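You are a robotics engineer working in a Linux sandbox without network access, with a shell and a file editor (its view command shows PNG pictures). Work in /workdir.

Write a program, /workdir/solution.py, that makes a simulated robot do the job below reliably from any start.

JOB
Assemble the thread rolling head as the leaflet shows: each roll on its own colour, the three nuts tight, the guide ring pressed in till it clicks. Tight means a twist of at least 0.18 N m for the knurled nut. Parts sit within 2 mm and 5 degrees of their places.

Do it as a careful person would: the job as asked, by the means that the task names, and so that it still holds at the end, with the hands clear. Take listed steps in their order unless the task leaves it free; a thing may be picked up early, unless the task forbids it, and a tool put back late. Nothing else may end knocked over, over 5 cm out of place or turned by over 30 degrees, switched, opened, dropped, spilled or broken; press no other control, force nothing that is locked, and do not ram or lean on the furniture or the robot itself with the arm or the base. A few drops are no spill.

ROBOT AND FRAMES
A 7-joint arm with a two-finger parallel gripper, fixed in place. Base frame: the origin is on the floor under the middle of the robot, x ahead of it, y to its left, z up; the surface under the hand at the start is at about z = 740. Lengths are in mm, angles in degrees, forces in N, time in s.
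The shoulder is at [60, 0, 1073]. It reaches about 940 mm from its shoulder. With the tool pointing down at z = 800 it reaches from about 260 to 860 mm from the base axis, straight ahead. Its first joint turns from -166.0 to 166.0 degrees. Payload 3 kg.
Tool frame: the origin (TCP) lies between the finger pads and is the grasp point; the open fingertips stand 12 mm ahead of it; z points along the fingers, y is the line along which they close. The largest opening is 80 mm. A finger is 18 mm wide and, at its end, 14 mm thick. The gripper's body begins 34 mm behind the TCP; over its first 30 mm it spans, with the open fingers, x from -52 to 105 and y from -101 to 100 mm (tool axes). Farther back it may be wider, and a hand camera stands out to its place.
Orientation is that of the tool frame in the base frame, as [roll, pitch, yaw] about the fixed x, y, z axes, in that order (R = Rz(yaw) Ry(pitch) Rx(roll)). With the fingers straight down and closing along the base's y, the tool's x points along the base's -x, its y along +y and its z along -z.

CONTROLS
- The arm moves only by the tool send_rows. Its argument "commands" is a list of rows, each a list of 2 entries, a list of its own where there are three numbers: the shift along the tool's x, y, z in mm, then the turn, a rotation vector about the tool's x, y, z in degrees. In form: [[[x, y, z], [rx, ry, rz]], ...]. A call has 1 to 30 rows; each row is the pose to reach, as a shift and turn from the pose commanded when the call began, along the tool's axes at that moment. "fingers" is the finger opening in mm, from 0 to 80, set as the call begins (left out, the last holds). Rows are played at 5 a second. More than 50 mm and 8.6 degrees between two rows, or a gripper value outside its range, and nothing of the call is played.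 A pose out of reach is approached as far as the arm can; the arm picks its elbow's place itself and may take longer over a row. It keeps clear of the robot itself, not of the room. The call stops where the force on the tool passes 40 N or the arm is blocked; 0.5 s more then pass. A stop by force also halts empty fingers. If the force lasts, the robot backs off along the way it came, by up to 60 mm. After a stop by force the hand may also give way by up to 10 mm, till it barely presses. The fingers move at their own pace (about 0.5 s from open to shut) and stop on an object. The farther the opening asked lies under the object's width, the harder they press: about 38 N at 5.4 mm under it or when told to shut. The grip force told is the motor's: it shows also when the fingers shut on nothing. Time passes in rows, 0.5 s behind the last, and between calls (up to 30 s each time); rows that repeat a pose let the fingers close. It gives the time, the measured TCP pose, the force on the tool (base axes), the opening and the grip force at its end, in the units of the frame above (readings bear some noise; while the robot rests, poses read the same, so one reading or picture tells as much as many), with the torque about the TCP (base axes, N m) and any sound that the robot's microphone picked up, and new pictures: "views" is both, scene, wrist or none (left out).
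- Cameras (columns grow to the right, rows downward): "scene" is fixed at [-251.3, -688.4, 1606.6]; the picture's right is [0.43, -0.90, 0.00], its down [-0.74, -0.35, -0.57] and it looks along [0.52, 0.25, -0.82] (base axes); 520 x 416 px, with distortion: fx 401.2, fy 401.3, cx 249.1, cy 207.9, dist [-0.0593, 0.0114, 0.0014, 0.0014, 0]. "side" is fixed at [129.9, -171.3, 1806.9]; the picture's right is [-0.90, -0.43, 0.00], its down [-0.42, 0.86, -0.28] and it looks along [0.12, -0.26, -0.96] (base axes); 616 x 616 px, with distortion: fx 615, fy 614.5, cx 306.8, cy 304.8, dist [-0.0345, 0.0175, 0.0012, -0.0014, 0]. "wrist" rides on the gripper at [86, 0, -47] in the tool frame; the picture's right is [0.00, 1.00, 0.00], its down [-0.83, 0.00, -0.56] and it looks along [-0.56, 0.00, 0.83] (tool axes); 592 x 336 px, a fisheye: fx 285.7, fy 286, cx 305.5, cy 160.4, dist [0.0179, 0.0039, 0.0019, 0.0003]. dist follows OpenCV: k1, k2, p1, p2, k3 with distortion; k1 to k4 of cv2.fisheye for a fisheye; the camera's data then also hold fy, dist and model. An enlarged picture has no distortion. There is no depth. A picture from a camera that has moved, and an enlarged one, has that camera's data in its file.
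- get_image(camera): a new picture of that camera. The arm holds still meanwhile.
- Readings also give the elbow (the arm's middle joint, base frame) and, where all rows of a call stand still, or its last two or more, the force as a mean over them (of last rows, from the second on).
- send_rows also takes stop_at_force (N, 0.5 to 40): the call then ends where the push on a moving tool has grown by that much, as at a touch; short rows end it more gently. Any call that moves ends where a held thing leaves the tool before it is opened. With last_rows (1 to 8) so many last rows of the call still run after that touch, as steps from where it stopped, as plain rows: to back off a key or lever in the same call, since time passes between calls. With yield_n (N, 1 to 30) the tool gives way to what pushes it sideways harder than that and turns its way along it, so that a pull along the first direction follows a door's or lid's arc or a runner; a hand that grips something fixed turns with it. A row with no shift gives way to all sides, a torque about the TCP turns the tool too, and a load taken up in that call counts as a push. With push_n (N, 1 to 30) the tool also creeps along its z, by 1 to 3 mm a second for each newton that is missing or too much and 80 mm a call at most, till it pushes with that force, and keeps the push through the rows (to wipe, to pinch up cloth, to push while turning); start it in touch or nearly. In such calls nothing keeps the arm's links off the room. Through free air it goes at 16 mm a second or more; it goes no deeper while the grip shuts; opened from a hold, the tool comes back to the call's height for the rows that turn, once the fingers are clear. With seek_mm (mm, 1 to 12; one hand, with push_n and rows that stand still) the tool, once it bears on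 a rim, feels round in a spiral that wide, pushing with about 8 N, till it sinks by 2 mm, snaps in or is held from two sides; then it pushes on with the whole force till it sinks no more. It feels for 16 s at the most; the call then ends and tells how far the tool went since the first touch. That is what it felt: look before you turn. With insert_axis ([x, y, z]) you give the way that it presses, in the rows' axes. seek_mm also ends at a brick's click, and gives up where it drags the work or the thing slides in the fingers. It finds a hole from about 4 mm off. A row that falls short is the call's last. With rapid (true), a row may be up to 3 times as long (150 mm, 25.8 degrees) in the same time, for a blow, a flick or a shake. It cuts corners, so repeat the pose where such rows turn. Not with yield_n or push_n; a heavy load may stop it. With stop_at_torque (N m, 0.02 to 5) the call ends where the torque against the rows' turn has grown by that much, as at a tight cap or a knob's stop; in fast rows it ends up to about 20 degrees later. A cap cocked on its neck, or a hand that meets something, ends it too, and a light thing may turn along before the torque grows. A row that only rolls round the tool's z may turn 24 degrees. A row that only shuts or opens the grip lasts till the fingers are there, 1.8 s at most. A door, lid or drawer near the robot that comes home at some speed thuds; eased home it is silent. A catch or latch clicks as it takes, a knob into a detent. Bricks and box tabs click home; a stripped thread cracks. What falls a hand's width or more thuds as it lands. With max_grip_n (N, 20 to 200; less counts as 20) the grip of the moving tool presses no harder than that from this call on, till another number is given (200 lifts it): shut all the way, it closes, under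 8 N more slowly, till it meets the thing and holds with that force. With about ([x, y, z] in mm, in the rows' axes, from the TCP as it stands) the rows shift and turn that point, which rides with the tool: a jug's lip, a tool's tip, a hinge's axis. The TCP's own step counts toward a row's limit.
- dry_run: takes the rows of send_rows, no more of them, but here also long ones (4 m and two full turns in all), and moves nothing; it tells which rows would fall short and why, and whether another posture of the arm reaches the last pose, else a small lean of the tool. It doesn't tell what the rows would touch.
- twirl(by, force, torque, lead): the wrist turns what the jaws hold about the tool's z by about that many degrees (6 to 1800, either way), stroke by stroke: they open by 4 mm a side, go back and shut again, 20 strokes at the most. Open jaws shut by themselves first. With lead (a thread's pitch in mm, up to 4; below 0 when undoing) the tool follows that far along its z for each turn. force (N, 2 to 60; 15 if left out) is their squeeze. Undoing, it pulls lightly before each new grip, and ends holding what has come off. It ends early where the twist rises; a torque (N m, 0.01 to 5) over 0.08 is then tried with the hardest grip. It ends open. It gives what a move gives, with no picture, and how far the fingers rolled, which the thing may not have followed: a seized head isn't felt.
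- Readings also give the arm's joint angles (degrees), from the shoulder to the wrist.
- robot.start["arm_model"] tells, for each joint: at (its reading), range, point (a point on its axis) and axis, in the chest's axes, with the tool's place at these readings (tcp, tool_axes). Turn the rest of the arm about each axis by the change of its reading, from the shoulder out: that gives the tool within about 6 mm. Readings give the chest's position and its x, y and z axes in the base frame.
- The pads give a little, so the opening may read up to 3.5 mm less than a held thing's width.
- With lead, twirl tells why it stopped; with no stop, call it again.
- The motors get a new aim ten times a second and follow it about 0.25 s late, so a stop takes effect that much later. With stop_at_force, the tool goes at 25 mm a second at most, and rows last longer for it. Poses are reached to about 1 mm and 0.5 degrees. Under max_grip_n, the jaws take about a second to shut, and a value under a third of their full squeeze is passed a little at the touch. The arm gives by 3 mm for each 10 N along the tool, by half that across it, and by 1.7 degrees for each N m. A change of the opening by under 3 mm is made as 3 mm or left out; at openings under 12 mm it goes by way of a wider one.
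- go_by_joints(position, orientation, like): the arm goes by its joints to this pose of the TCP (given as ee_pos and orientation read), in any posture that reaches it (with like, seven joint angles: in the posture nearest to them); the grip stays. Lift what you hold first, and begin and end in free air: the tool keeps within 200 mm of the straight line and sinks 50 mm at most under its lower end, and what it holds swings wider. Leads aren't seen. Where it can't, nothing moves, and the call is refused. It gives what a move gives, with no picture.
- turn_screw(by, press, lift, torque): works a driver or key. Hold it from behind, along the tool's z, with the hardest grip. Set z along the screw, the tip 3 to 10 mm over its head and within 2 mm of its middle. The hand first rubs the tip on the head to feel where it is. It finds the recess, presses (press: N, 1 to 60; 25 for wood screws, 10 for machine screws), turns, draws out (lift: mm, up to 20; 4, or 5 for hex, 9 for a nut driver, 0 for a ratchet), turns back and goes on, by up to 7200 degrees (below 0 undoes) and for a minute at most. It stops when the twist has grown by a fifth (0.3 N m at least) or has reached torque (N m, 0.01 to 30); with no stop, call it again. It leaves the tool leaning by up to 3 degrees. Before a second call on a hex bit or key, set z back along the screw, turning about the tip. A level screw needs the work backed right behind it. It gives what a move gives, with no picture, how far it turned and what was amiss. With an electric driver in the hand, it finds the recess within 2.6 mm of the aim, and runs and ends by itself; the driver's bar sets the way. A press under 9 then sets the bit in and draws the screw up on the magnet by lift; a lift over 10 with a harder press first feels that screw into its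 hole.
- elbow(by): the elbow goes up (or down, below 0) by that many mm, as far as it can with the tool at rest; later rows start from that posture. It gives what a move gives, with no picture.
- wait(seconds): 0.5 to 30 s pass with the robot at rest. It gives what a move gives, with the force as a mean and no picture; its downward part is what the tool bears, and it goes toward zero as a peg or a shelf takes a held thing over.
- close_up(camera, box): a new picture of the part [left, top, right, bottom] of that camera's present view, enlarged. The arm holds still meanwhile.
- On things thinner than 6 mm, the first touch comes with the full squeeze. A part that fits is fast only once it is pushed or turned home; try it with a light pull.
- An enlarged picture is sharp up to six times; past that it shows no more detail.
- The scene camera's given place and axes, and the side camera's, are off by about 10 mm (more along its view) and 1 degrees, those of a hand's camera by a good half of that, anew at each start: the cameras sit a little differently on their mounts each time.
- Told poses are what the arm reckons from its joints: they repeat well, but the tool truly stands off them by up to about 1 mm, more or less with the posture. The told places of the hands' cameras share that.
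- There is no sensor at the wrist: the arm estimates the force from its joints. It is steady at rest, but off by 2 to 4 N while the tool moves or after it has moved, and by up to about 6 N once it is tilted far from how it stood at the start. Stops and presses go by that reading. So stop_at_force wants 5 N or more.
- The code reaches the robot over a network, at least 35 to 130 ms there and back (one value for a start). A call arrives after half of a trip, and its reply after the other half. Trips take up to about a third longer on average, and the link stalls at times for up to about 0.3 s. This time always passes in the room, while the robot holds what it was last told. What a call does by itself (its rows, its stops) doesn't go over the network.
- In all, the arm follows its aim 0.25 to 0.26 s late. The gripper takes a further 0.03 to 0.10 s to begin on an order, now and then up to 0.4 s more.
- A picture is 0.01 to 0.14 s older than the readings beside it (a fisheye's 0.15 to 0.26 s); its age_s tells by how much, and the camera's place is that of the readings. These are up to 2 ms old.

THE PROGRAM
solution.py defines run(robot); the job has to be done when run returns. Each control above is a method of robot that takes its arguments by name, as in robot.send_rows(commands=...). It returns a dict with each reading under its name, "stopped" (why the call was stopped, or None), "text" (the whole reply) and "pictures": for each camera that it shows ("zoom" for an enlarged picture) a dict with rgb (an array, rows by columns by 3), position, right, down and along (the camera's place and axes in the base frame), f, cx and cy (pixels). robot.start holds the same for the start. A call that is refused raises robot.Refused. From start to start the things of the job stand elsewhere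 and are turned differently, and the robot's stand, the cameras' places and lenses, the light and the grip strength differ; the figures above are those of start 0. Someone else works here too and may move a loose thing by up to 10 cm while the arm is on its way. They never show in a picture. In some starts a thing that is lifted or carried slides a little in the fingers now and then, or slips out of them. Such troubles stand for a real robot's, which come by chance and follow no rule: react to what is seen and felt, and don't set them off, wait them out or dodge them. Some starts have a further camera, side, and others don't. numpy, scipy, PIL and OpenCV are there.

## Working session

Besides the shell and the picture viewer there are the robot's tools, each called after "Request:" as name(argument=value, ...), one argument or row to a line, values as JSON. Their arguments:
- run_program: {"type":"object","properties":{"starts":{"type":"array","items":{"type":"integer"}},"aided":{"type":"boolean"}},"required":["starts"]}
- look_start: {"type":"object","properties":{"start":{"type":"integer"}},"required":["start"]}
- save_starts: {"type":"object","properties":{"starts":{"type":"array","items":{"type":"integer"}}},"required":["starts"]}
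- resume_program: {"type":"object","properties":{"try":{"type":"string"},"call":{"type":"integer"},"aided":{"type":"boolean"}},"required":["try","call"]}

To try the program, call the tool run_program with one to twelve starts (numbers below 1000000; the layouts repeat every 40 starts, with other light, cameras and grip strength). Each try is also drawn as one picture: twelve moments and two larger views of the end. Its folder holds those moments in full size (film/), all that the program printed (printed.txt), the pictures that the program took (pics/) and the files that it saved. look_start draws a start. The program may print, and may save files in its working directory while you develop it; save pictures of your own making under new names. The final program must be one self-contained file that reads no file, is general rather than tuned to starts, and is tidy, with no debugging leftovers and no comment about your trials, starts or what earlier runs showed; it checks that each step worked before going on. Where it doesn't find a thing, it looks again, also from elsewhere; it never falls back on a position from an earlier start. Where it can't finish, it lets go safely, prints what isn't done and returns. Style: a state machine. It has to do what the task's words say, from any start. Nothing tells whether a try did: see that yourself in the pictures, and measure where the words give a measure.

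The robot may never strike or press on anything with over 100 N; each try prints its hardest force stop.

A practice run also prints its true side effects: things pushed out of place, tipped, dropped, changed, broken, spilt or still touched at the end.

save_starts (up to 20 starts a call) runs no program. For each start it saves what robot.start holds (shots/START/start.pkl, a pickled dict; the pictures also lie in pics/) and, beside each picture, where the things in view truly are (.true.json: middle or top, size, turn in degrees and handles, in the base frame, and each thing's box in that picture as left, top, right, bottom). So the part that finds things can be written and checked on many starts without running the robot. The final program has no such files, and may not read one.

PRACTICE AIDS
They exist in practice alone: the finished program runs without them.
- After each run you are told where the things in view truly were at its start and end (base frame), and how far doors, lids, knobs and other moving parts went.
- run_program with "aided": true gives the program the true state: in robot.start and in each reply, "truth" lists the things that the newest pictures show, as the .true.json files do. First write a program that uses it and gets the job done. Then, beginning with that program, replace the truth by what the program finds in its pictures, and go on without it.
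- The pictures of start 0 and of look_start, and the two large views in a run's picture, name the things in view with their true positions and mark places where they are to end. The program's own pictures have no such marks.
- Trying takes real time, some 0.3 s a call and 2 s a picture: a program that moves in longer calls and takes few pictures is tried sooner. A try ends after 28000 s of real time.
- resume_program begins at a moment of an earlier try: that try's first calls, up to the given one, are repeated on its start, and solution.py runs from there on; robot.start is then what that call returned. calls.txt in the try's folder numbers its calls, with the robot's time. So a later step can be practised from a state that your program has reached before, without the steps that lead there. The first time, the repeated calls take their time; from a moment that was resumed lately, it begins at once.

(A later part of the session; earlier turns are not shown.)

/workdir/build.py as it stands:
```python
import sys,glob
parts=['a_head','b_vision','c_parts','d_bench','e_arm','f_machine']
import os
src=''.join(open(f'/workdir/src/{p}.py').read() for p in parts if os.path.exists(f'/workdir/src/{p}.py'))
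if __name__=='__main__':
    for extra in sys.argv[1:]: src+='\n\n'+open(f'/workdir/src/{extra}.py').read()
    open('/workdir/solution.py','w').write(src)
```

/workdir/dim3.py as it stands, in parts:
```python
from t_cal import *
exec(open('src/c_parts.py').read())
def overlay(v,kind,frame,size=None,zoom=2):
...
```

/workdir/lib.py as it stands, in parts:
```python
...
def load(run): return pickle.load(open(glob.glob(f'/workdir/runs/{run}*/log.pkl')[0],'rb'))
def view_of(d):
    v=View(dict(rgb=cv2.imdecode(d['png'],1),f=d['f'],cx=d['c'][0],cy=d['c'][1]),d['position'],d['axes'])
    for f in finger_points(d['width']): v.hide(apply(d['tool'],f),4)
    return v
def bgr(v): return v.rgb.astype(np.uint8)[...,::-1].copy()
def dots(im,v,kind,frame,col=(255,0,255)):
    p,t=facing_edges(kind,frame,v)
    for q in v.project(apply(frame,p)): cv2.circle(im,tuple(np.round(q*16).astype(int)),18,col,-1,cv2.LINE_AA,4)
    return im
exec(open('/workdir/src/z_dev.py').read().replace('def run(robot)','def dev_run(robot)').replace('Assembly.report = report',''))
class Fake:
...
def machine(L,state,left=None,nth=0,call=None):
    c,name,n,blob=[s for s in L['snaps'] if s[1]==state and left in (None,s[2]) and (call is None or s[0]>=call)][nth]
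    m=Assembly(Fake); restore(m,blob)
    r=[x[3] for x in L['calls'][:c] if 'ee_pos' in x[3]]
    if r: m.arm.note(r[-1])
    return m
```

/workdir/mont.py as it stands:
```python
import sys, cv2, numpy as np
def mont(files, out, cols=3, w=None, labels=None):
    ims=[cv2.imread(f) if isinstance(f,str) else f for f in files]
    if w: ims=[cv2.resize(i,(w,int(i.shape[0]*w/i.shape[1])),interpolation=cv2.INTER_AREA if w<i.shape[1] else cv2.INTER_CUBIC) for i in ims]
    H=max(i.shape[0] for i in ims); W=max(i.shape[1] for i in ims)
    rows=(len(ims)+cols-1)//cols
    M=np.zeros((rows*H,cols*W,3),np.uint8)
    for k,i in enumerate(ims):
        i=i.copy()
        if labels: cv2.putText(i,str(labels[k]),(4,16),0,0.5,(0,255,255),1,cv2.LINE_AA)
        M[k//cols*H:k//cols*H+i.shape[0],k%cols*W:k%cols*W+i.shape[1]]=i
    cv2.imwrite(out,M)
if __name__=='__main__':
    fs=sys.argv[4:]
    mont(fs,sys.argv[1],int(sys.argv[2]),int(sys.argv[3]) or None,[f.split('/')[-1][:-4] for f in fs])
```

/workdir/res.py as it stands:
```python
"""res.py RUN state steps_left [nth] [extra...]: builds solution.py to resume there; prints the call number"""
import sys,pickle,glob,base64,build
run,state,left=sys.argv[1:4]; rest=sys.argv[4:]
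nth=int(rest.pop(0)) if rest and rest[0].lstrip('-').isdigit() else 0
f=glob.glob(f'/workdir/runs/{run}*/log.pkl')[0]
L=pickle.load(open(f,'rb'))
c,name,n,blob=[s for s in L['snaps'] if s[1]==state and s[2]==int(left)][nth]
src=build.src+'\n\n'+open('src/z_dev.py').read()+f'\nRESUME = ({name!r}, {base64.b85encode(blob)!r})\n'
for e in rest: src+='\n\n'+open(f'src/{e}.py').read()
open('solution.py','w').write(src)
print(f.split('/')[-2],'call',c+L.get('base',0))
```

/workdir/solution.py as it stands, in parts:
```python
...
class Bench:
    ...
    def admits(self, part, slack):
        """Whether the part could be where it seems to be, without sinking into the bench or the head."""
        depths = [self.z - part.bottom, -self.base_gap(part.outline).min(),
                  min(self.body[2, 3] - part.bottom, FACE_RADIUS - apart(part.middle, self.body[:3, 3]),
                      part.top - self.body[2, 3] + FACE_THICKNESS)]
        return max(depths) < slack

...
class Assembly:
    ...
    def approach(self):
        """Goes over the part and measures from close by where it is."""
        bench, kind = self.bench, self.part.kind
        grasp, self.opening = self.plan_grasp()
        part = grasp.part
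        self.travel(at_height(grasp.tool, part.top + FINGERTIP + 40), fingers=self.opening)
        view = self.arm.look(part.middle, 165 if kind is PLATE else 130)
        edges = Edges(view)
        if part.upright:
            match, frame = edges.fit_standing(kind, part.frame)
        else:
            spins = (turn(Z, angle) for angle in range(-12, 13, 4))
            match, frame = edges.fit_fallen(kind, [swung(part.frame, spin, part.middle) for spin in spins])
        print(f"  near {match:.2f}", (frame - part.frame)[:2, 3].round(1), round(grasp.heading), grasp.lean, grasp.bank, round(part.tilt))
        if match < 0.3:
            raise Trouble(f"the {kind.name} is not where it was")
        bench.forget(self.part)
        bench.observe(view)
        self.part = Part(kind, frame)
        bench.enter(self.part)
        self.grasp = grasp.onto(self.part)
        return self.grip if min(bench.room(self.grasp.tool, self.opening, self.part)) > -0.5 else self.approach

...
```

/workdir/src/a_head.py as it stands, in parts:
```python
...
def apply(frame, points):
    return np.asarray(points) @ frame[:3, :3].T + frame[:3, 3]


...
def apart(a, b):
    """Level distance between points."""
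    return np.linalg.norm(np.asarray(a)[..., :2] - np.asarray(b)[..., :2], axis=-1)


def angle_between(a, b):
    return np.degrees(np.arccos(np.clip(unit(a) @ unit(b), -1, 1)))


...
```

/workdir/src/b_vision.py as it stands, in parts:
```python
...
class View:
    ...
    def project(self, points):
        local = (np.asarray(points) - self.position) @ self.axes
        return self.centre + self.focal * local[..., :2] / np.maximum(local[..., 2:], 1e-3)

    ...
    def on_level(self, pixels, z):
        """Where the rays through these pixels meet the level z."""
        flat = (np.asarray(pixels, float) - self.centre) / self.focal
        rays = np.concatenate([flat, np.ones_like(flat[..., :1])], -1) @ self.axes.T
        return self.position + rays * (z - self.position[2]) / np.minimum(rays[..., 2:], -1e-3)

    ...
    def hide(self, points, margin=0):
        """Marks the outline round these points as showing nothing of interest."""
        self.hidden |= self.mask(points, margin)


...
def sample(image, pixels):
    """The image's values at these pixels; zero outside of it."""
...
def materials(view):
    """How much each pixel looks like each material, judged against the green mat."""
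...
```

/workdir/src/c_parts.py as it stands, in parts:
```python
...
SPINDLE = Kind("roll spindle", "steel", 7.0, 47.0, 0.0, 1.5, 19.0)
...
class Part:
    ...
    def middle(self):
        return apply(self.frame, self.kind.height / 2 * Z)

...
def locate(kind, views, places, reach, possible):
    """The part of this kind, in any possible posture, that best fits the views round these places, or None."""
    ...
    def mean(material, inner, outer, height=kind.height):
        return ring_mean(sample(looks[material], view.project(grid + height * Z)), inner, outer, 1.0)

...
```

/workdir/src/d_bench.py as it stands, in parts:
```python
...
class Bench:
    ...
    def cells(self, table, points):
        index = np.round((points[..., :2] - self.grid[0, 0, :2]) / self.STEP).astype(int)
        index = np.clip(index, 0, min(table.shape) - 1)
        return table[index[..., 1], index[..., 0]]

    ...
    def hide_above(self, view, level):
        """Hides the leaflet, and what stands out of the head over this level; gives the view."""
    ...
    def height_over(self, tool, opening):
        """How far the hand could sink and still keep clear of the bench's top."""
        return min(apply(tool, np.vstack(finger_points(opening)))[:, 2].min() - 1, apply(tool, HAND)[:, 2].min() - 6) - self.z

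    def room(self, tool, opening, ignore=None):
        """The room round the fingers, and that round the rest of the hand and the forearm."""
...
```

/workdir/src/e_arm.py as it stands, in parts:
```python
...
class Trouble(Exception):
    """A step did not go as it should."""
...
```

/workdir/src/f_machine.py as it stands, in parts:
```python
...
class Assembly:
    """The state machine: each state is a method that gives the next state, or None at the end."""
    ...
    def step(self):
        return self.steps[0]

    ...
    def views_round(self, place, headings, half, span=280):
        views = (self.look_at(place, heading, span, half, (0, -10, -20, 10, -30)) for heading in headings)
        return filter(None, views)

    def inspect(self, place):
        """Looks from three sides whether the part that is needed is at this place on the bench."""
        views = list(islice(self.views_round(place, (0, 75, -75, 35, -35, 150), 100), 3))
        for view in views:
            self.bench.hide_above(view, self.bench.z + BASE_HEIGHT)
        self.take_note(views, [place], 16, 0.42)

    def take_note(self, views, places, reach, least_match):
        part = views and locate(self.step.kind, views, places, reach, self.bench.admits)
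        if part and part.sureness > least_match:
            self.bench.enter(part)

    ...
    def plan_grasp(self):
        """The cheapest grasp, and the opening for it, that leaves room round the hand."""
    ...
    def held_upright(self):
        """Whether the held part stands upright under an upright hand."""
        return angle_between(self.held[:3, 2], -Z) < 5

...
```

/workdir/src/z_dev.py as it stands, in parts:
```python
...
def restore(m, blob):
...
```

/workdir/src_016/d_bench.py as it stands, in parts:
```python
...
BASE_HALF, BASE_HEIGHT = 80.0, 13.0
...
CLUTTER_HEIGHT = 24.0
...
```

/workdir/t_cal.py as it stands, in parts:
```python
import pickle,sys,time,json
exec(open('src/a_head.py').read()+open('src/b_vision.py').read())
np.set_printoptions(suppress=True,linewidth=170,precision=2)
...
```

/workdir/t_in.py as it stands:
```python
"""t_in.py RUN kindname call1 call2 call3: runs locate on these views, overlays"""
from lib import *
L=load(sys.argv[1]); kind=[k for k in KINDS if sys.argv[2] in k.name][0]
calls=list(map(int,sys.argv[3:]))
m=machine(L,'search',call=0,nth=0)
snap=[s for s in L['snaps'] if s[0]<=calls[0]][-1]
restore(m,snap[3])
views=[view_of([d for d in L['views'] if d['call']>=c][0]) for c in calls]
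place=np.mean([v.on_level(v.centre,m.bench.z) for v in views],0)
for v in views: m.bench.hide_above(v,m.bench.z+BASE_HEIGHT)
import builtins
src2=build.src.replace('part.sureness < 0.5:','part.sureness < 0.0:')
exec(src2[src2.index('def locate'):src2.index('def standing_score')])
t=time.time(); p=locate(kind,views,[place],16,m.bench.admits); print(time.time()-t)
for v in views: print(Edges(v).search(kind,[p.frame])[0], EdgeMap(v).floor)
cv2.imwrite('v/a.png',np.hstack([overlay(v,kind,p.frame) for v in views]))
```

```bash
cd /workdir && cat > ed.py <<'EOF'
def sub(f,a,b):
    f={'a':'src/a_head.py','b':'src/b_vision.py','c':'src/c_parts.py','d':'src/d_bench.py','e':'src/e_arm.py','f':'src/f_machine.py','z':'src/z_dev.py'}.get(f,f)
    s=open(f).read(); assert s.count(a)==1,(f,a,s.count(a))
    open(f,'w').write(s.replace(a,b))
EOF
python3 - <<'EOF'
from ed import sub
sub('a','from copy import deepcopy','from copy import copy, deepcopy')
sub('d','''    def forget(self, part):''','''    def with_only(self, *parts):
        """The bench as it would be with no other loose parts on it."""
        bench = copy(self)
        bench.loose = list(parts)
        return bench

    def forget(self, part):''')
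sub('f','''    def plan_grasp(self):
        """The cheapest grasp, and the opening for it, that leaves room round the hand."""''',
'''    def plan_grasp(self, bench):
        """The cheapest grasp, and the opening for it, that leaves room round the hand; or None."""''')
sub('f','''self.bench.height_over(grasp.tool, opening) < 0:
                    continue
                fingers, hand = self.bench.room(grasp.tool, opening, self.part)
                merit = (3 * min(fingers, 6) + min(hand, 20) + slack / 2 - grasp.cost
                         - abs(grasp.heading - favourite) / (60 if favourite == 20 else 12))
                if fingers > 0.5 and hand > 5 and merit > best:
                    best, plan = merit, (grasp, opening)
        if plan is None:
            raise Trouble(f"there is no room to take the {self.part.kind.name}")
        return plan
''','''bench.height_over(grasp.tool, opening) < 0:
                    continue
                fingers, hand = bench.room(grasp.tool, opening, self.part)
                merit = (3 * min(fingers, 6) + min(hand, 20) - 20 * max(5 - hand, 0) + slack / 2 - grasp.cost
                         - abs(grasp.heading - favourite) / (60 if favourite == 20 else 12))
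                if fingers > 0.5 and hand > 2 and merit > best:
                    best, plan = merit, (grasp, opening)
        return plan

    def make_room(self):
        """Turns to the loose part that is most in the way of the hand, to move it off."""
        plan = self.plan_grasp(self.bench.with_only())
        if plan is None:
            raise Trouble(f"there is no room to take the {self.part.kind.name}")
        grasp, opening = plan
        self.part = min((part for part in self.bench.loose if part is not self.part),
                        key=lambda part: min(self.bench.with_only(part).room(grasp.tool, opening)))
        self.patience -= 4
        return self.approach
''')
sub('f','''        grasp, self.opening = self.plan_grasp()
        part = grasp.part''','''        plan = self.plan_grasp(bench)
        if plan is None:
            return self.make_room
        grasp, self.opening = plan
        part = grasp.part''')
sub('f','''        return self.carry if self.held_upright() else self.relay''','''        return self.carry if self.ready_to_fit() else self.relay''')
sub('f','''    def held_upright(self):
        """Whether the held part stands upright under an upright hand."""
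        return angle_between(self.held[:3, 2], -Z) < 5''','''    def ready_to_fit(self):
        """Whether the held part is the one that is needed, and stands upright under an upright hand."""
        return self.part.kind is self.step.kind and angle_between(self.held[:3, 2], -Z) < 5''')
sub('f','self.carry if self.held_upright() and self.setbacks % 2','self.carry if self.ready_to_fit() and self.setbacks % 2')
sub('f','''        """Sets a part that the upright hand could not take down where and as it can."""''',
'''        """Sets down a part that was in the way, or that the upright hand could not take as it lay."""''')
sub('f','''        return self.approach if self.part.checked else self.search''','''        if self.part.kind is not self.step.kind:
            return self.choose
        return self.approach if self.part.checked else self.search''')
sub('z',"search approach grip","search make_room approach grip")
sub('z',"LOUD = ('survey',","LOUD = ('make_room', 'survey',")
EOF
python3 - <<'EOF'
from lib import *
for run in ('021_start83','021_start87'):
    L=load(run); m=machine(L,'approach',15,0)
    t=time.time(); p=m.plan_grasp(m.bench); print(time.time()-t, p and (p[0].heading,p[0].lean,p[0].bank,p[0].ahead,p[1],m.bench.room(p[0].tool,p[1],m.part)))
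    t=time.time(); p=m.plan_grasp(m.bench.with_only()); print(time.time()-t, p and (p[0].heading,p[0].lean,p[0].bank,p[0].ahead,p[1],m.bench.with_only().room(p[0].tool,p[1],m.part)))
L=load('021_start81'); m=machine(L,'search',16,0)
print([(c.mean(0),np.ptp(c,axis=0)) for c in m.bench.clutter])
views=[view_of(d) for d in L['views'] if 166<d['call']<175]
top=m.bench.clutter[0]
print(len(views), np.unique(np.round(top / [44, 44, 1]) * [44, 44, 1], axis=0))
p=locate(SPINDLE,views,np.unique(np.round(top / [44, 44, 1]) * [44, 44, 1], axis=0),22,m.bench.admits); print(p.middle)
m.part=p; pl=m.plan_grasp(m.bench); print(pl[0].heading,pl[0].lean,pl[0].by_ends,m.bench.room(pl[0].tool,pl[1],p))
EOF
grep -n "call" runs/021_start83/calls.txt | head -3; python3 res.py 021_start83 approach 15 0 x_short; cat src/x_short.py
```

```text
5.788448810577393 (np.float64(109.64824942959353), 22, 0, -8, np.float64(63.00000000000023), (np.float64(1.742024143047729), np.float64(2.667985457862301)))
0.6490428447723389 (np.float64(109.64824942959353), 22, 0, -8, np.float64(63.00000000000023), (np.float64(1.742024143047729), np.float64(4.793536938393004)))
2.025451183319092 (np.float64(6.048970288557484), 22, 0, -8, np.float64(65.00359428864977), (np.float64(3.005832601517625), np.float64(8.973745802695278)))
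0.6799471378326416 (np.float64(6.048970288557484), 22, 0, -8, np.float64(65.00359428864977), (np.float64(3.005832601517625), np.float64(8.973745802695278)))
[(array([689.99, 595.36, 757.81]), array([412., 390.,   0.])), (array([821.78, 494.26, 757.81]), array([46., 64.,  0.])), (array([328.25, 626.07, 757.81]), array([126., 130.,   0.]))]
3 [[484. 616. 758.]
 [484. 660. 758.]
 [528. 572. 758.]
 [528. 616. 758.]
 [528. 660. 758.]
 [528. 704. 758.]
 [572. 572. 758.]
 [572. 616. 758.]
 [572. 660. 758.]
 [572. 704. 758.]
 [572. 748. 758.]
 [616. 528. 758.]
 [616. 572. 758.]
 [616. 616. 758.]
 [616. 660. 758.]
 [616. 704. 758.]
 [616. 748. 758.]
 [616. 792. 758.]
 [660. 484. 758.]
 [660. 528. 758.]
 [660. 572. 758.]
 [660. 616. 758.]
 [660. 660. 758.]
 [660. 704. 758.]
 [660. 748. 758.]
 [704. 484. 758.]
 [704. 528. 758.]
 [704. 572. 758.]
 [704. 616. 758.]
 [704. 660. 758.]
 [704. 704. 758.]
 [748. 440. 758.]
 [748. 484. 758.]
 [748. 528. 758.]
 [748. 572. 758.]
 [748. 616. 758.]
 [748. 660. 758.]
 [792. 396. 758.]
 [792. 440. 758.]
 [792. 528. 758.]
 [792. 572. 758.]
 [792. 616. 758.]
 [836. 396. 758.]
 [836. 440. 758.]
 [836. 484. 758.]
 [836. 528. 758.]
 [836. 572. 758.]
 [880. 396. 758.]
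 [880. 440. 758.]
 [880. 484. 758.]
 [880. 528. 758.]
 [924. 484. 758.]]
  locate (0.46, [492.0, 626.0, 772.0], 16)
[491.71 625.85 772.09]
-10 0 False (np.float64(16.736996680265406), np.float64(14.764197839648954))
021_start83 call 434
DROP_P = 1.0
STOP_AT = lambda name, m: len(m.steps) <= 15
```

```bash
cd /workdir && python3 - <<'EOF'
from ed import sub
sub('f','''        for top in self.bench.clutter:
            views = list(self.views_round(top.mean(0), (0, 75, -75), 130))
            yield self.take_note(views, np.unique(np.round(top / [44, 44, 1]) * [44, 44, 1], axis=0), 22, 0.5)
''','''        for top in self.bench.clutter:
            places = np.unique(np.round(top / [44, 44, 1]) * [44, 44, 1], axis=0)
            if len(places) < 16:
                yield self.take_note(list(self.views_round(top.mean(0), (0, 75, -75), 130)), places, 22, 0.5)
''')
EOF
cat > src/x_one.py <<'EOF'
_first = {}
STOP_AT = lambda name, m: len(m.steps) < _first.setdefault('n', len(m.steps))
EOF
python3 - <<'EOF'
from lib import *
L=load('021_start81'); m=machine(L,'search',16,0)
views=[view_of(d) for d in L['views'] if 166<d['call']<175]
top=m.bench.clutter[2]
pl=np.unique(np.round(top / [44, 44, 1]) * [44, 44, 1], axis=0); print(len(pl))
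p=locate(SPINDLE,views,pl,22,m.bench.admits); print(p.middle)
m.part=p; pl=m.plan_grasp(m.bench); print(pl[0].heading,pl[0].lean,pl[0].by_ends,m.bench.room(pl[0].tool,pl[1],p))
EOF
python3 res.py 021_start83 approach 15 0 x_one; grep -c . runs/021_start83/calls.txt; sed -n 430,437p runs/021_start83/calls.txt | cut -c1-150
```

```text
11
  locate (0.66, [332.0, 694.0, 776.0], 53)
[332.29 693.98 775.79]
10.73948378103529 22 False (np.float64(14.358302974979097), np.float64(26.85503066198096))
021_start83 call 434
716
430 973.1 s send_rows
431 973.2 s close_up
432 977.8 s send_rows
433 980.7 s send_rows
434 980.8 s close_up
435 985.7 s send_rows
436 987.3 s send_rows
437 987.4 s close_up
```

```bash
cd /workdir && python3 - <<'EOF'
from lib import *
L=load('021_start81'); m=machine(L,'search',16,0)
views=[view_of(d) for d in L['views'] if 166<d['call']<175]
top=m.bench.clutter[2]
pl=np.unique(np.round(top / [44, 44, 1]) * [44, 44, 1], axis=0); print(len(pl))
p=locate(SPINDLE,views,pl,22,m.bench.admits)
q=locate(SPINDLE,views,[np.array([343,598,758.])],22,m.bench.admits)
cv2.imwrite('v/a.png',np.hstack([cv2.resize(dots(dots(bgr(v),v,SPINDLE,p.frame),v,SPINDLE,q.frame,(0,255,255)),(480,480)) for v in views]))
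EOF
```

```text
11
  locate (0.66, [332.0, 694.0, 776.0], 53)
  locate (0.58, [343.0, 598.0, 765.0], 90)
```

View /workdir/v/a.png

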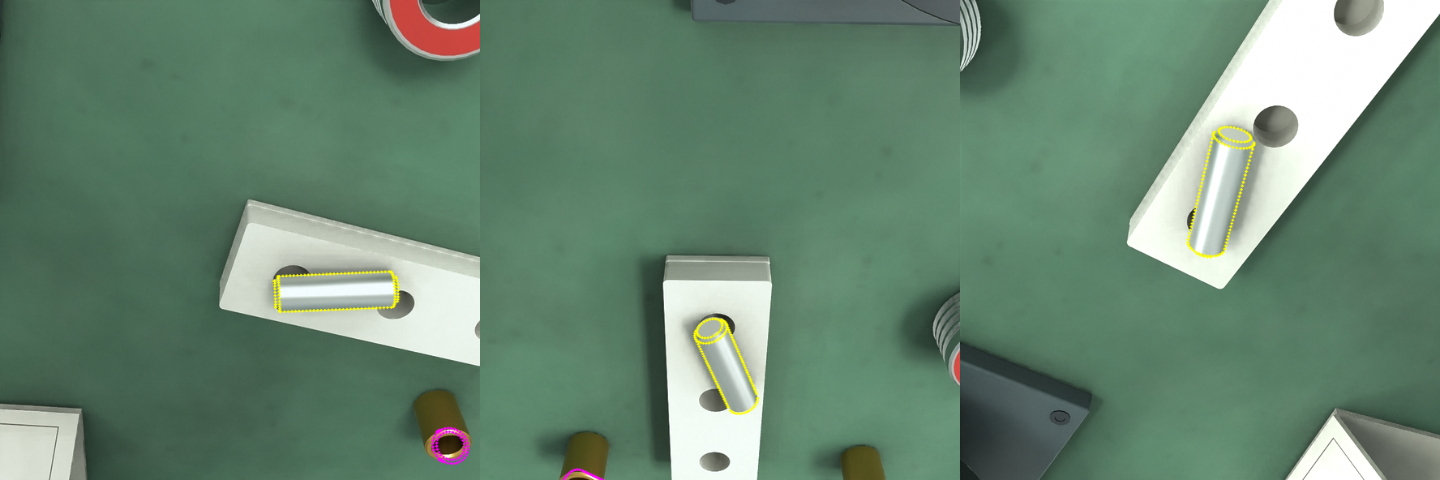

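```bash
cd /workdir && python3 - <<'EOF'
from ed import sub
sub('f','''        part = views and locate(self.step.kind, views, places, reach, self.bench.admits)
''','''        """Enters the needed part if the views show it round these places."""
        for view in views:
            for shape in self.bench.known_shapes():
                view.hide(shape, 2)
        part = views and locate(self.step.kind, views, places, reach, self.bench.admits)
''')
sub('d','''            shapes = [np.vstack([top, top - CLUTTER_HEIGHT * Z]) for top in self.clutter]
            shapes += [part.outline for part in self.loose if part.checked]
''','''            shapes = self.known_shapes() + [np.vstack([top, top - CLUTTER_HEIGHT * Z]) for top in self.clutter]
''')
sub('d','''    def enter(self, part):''','''    def known_shapes(self):
        return [part.outline for part in self.loose if part.checked]

    def enter(self, part):''')
EOF
python3 res.py 021_start83 approach 15 0 x_one
```

```text
021_start83 call 434
```

Request:
resume_program(
  try="021_start83",
  call=434,
)

```text
start 83: the program ran to its end; ended at 1166 s after 79 calls; force stops 0; side effects: none; picture: runs/022_start83/film.png
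truly, at the start (base frame, mm): roll spindle middle [283.0, 224.0, 763.0], turned 81.0 degrees; bronze bush middle [266.0, 309.0, 753.0], turned -68.0 degrees; red thread roll middle [490.0, 442.0, 753.0], turned 154.0 degrees; spacer sleeve middle [481.0, 38.0, 753.0], turned 131.0 degrees; roll spindle middle [409.0, 380.0, 763.0], turned 137.0 degrees; bronze bush middle [206.0, 433.0, 753.0], turned -55.0 degrees; yellow thread roll middle [136.0, 491.0, 753.0], turned -81.0 degrees; spacer sleeve middle [547.0, 163.0, 753.0], turned 110.0 degrees; roll spindle middle [300.0, 409.0, 763.0], turned 72.0 degrees; bronze bush middle [240.0, 405.0, 753.0], turned -142.0 degrees; blue thread roll middle [597.0, 349.0, 753.0], turned 117.0 degrees; spacer sleeve middle [574.0, 219.0, 753.0], turned 115.0 degrees; head plate middle [611.0, 95.0, 748.0], turned -47.0 degrees; knurled nut middle [754.0, 152.0, 748.0], turned 55.0 degrees; knurled nut middle [738.0, -84.0, 748.0], turned 128.0 degrees; knurled nut middle [868.0, 118.0, 748.0], turned 106.0 degrees
truly, at the end (base frame, mm): roll spindle middle [479.0, 322.0, 819.0], turned -135.0 degrees; bronze bush middle [266.0, 309.0, 753.0], turned -68.0 degrees; red thread roll middle [490.0, 442.0, 753.0], turned 154.0 degrees; spacer sleeve middle [481.0, 38.0, 753.0], turned 131.0 degrees; roll spindle middle [465.0, 267.0, 820.0], turned -148.0 degrees; bronze bush middle [206.0, 433.0, 753.0], turned -55.0 degrees; yellow thread roll middle [136.0, 491.0, 753.0], turned -81.0 degrees; spacer sleeve middle [547.0, 163.0, 753.0], turned 110.0 degrees; roll spindle middle [520.0, 281.0, 819.0], turned 42.0 degrees; bronze bush middle [240.0, 405.0, 753.0], turned -142.0 degrees; blue thread roll middle [597.0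, 349.0, 753.0], turned 117.0 degrees; spacer sleeve middle [573.0, 215.0, 753.0], turned 118.0 degrees; head plate middle [611.0, 95.0, 748.0], turned -47.0 degrees; knurled nut middle [754.0, 152.0, 748.0], turned 55.0 degrees; knurled nut middle [738.0, -84.0, 748.0], turned 128.0 degrees; knurled nut middle [868.0, 118.0, 748.0], turned 106.0 degrees
END steps left 14
```

```bash
cd /workdir && cut -c1-140 runs/022_start83/dev.txt
```

```text
  near 0.35 [-0.2 -0.4] 110 22 0 90
relay c7 t1002 roll spindle
  set down 0 [708. 249. 758.] 0
  convey 164 164
search c12 t1016 roll spindle
  locate (0.44, [715.0, 253.0, 747.0], 89)
choose c19 t1030 roll spindle
  near 0.53 [-0.6  0.2] 89 0 0 89
relay c25 t1044 roll spindle
  set down 70 [628. -11. 779.] -40
  convey 267 267
search c30 t1059 roll spindle
  locate (0.46, [607.0, 2.0, 747.0], 90)
choose c41 t1082 roll spindle
  near 0.52 [ 0.1 -0.2] 145 22 0 90
relay c48 t1100 roll spindle
  set down 68 [628. -11. 777.] -40
  convey 11 11
search c54 t1116 roll spindle
  locate (0.53, [622.0, -4.0, 763.0], 0)
choose c62 t1134 roll spindle
  near 0.45 [0.2 0. ] 20 0 0 0
  convey 612 355
  inhand 0.50 [ 0.38  0.06 -0.  ] [0. 0. 0.] w 13.2
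  inhand 0.51 [ 0.86  0.05 -0.4 ] [-0.   1.7 -0. ] w 13.2
  left 12.3 [1.5, -0.7, -0.6] short 0
  ! 74 insert [479.2, 319.8, 835.4] 13.2 stopped in row 2: it sank and bears again, or is held from two sides; the commanded pose is now the
  seek left -0.2 [-0.8, -2.0, 0.6] stopped in row 2: it sank and bears again, or is held from two sides; the commanded pose is now the measu
  check 0.66 [-0.1  0.1 -0.3]
choose c77 t1166 bronze bush
END steps left 14
```

```bash
cd /workdir && cat > t_loc2.py <<'EOF'
"""replays the inspect triples of runs; prints scores"""
from lib import *
import builtins, io, contextlib
for run in sys.argv[1:]:
  for f in sorted(glob.glob(f'runs/{run}*/log.pkl')):
    L=pickle.load(open(f,'rb')); V=[d for d in L['views'] if d['state']=='search']
    half=lambda d:[c for c in L['calls'][d['call']-1:d['call']]][0][2].get('box')
    V=[d for d in V if half(d) and abs(half(d)[2]-half(d)[0]-200)<3]
    out=[]; seen=[]; i=0
    m=Assembly(Fake)
    while i+2<len(V):
        vs=[view_of(d) for d in V[i:i+3]]
        snap=[s for s in L['snaps'] if s[0]<=V[i]['call']][-1]; restore(m,snap[3])
        pl=[v.on_level(v.centre,m.bench.z) for v in vs]
        if max(apart(pl[0],p) for p in pl)>15: i+=1; continue
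        i+=3; place=np.mean(pl,0)
        if m.step.kind is not SPINDLE or sum(apart(place,s)<12 for s in seen)>1: continue
        seen.append(place)
        for v in vs:
            m.bench.hide_above(v,m.bench.z+BASE_HEIGHT)
            for s in m.bench.known_shapes(): v.hide(s,2)
        with contextlib.redirect_stdout(io.StringIO()): p=locate(m.step.kind,vs,[place],16,m.bench.admits)
        if p and m.bench.cells(m.bench.table,place):
            mats=[sample(materials(v)['mat'],v.project(apply(p.frame,np.linspace(0.2,0.8,7)[:,None]*p.kind.height*Z))).mean() for v in vs]
            out.append((round(float(p.sureness),2),round(float(np.mean(mats)),1),p.middle.round().astype(int).tolist(),round(p.tilt)))
    print(f.split('/')[1],[o for o in sorted(out)[::-1] if o[0]>0.27])
EOF
timeout 560 python3 t_loc2.py 021_start81 021_start83 021_start85 021_start87 021_start80
```

```text
021_start81 [(0.64, 0.0, [277, 387, 747], 90), (0.62, 0.0, [380, 267, 759], 45), (0.62, 0.0, [286, 364, 746], 90), (0.61, 0.0, [277, 386, 747], 90), (0.6, 0.0, [286, 364, 746], 90), (0.59, 0.0, [286, 364, 747], 90), (0.57, 0.0, [286, 364, 747], 91), (0.51, 0.0, [301, 233, 747], 90), (0.44, 0.0, [302, 232, 747], 90), (0.36, 0.0, [280, 668, 751], 91), (0.35, 0.0, [358, 613, 755], 91), (0.34, 0.3, [330, 193, 765], 11), (0.34, 0.0, [373, 576, 750], 87), (0.34, 0.0, [279, 669, 751], 88), (0.33, 0.3, [329, 194, 764], 14), (0.33, 0.0, [372, 576, 752], 86), (0.33, 0.0, [340, 587, 764], 41), (0.33, 0.0, [280, 668, 751], 81), (0.32, 0.0, [373, 195, 747], 90), (0.29, 0.0, [278, 383, 747], 90)]
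021_start83 [(0.57, 0.0, [645, 103, 747], 90), (0.49, 0.0, [645, 106, 747], 90), (0.46, 0.0, [543, 221, 746], 89), (0.46, 0.0, [543, 220, 747], 90), (0.43, 0.0, [620, 55, 760], 50), (0.4, 0.0, [625, 46, 747], 90), (0.38, 0.0, [618, 52, 760], 50), (0.34, 0.0, [556, 92, 747], 90), (0.28, 0.0, [407, 470, 753], 89)]
021_start85 [(0.6, 0.0, [749, 159, 744], 90), (0.49, 0.0, [688, 320, 747], 90), (0.48, 0.0, [417, 226, 747], 90), (0.4, 0.0, [747, 164, 747], 90), (0.38, 0.0, [733, 208, 747], 90), (0.32, 0.2, [683, 203, 761], 50), (0.32, 0.0, [668, 154, 761], 50), (0.31, 0.0, [476, 400, 755], 91), (0.3, 0.0, [492, 568, 769], 29), (0.3, 0.0, [387, 489, 755], 91), (0.29, 0.2, [684, 203, 761], 50), (0.29, 0.0, [476, 422, 755], 89)]
021_start87 [(0.61, 0.0, [439, 199, 747], 90), (0.61, 0.0, [439, 199, 747], 90), (0.46, 0.0, [482, 126, 747], 90), (0.46, 0.0, [455, 50, 747], 90), (0.44, 0.0, [482, 126, 747], 90), (0.44, 0.0, [455, 49, 747], 90), (0.39, 0.2, [458, 595, 760], 50), (0.39, 0.0, [454, 59, 747], 90), (0.38, 0.0, [528, 60, 747], 90), (0.35, 0.0, [519, 66, 760], 50), (0.34, 0.0, [350, 526, 751], 86), (0.33, 0.0, [453, 72, 747], 90), (0.33, 0.0, [351, 526, 752], 88)]
021_start80 [(0.67, 0.0, [307, -274, 747], 90), (0.66, 0.9, [466, -175, 764], 0), (0.63, 0.0, [382, -277, 747], 90), (0.33, 0.0, [525, -280, 755], 89), (0.3, 0.2, [587, -478, 781], 22)]
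```

```bash
cd /workdir && python3 - <<'EOF'
from ed import sub
sub('f','''        for view in views:
            for shape in self.bench.known_shapes():
                view.hide(shape, 2)
''','')
sub('d','''            shapes = self.known_shapes() + [np.vstack([top, top - CLUTTER_HEIGHT * Z]) for top in self.clutter]
''','''            shapes = [part.outline for part in self.loose if part.checked]
            shapes += [np.vstack([top, top - CLUTTER_HEIGHT * Z]) for top in self.clutter]
''')
sub('d','''    def known_shapes(self):
        return [part.outline for part in self.loose if part.checked]

''','')
sub('d','''without sinking into the bench or the head."""''','''without sinking into the bench, the head or a known part."""''')
sub('d','''        return max(depths) < slack''','''        depths += [min(other.top - part.bottom, other.kind.radius + part.kind.radius - apart(part.middle, other.middle)) + 2
                   for other in self.loose if other.checked and other.kind is not part.kind]
        return max(depths) < slack''')
sub('t_loc2.py','''            for s in m.bench.known_shapes(): v.hide(s,2)
''','')
sub('f','self.take_note(views, [place], 16, 0.42)','self.take_note(views, [place], 16, 0.4)')
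sub('f','''        if match < 0.3:
            raise Trouble(f"the {kind.name} is not where it was")''','''        if match < (0.3 if part.upright else 0.24):
            raise Trouble(f"the {kind.name} is not where it was")''')
EOF
python3 - <<'EOF'
from lib import *
L=load('021_start81'); m=machine(L,'search',16,0)
views=[view_of(d) for d in L['views'] if 166<d['call']<175]
top=m.bench.clutter[2]
pl=np.unique(np.round(top / [44, 44, 1]) * [44, 44, 1], axis=0); print(len(pl))
p=locate(SPINDLE,views,pl,22,m.bench.admits)
EOF
python3 build.py z_dev && python3 -c "import ast;ast.parse(open('solution.py').read())"
```

```text
11
  locate (0.58, [343.0, 598.0, 765.0], 90)
```

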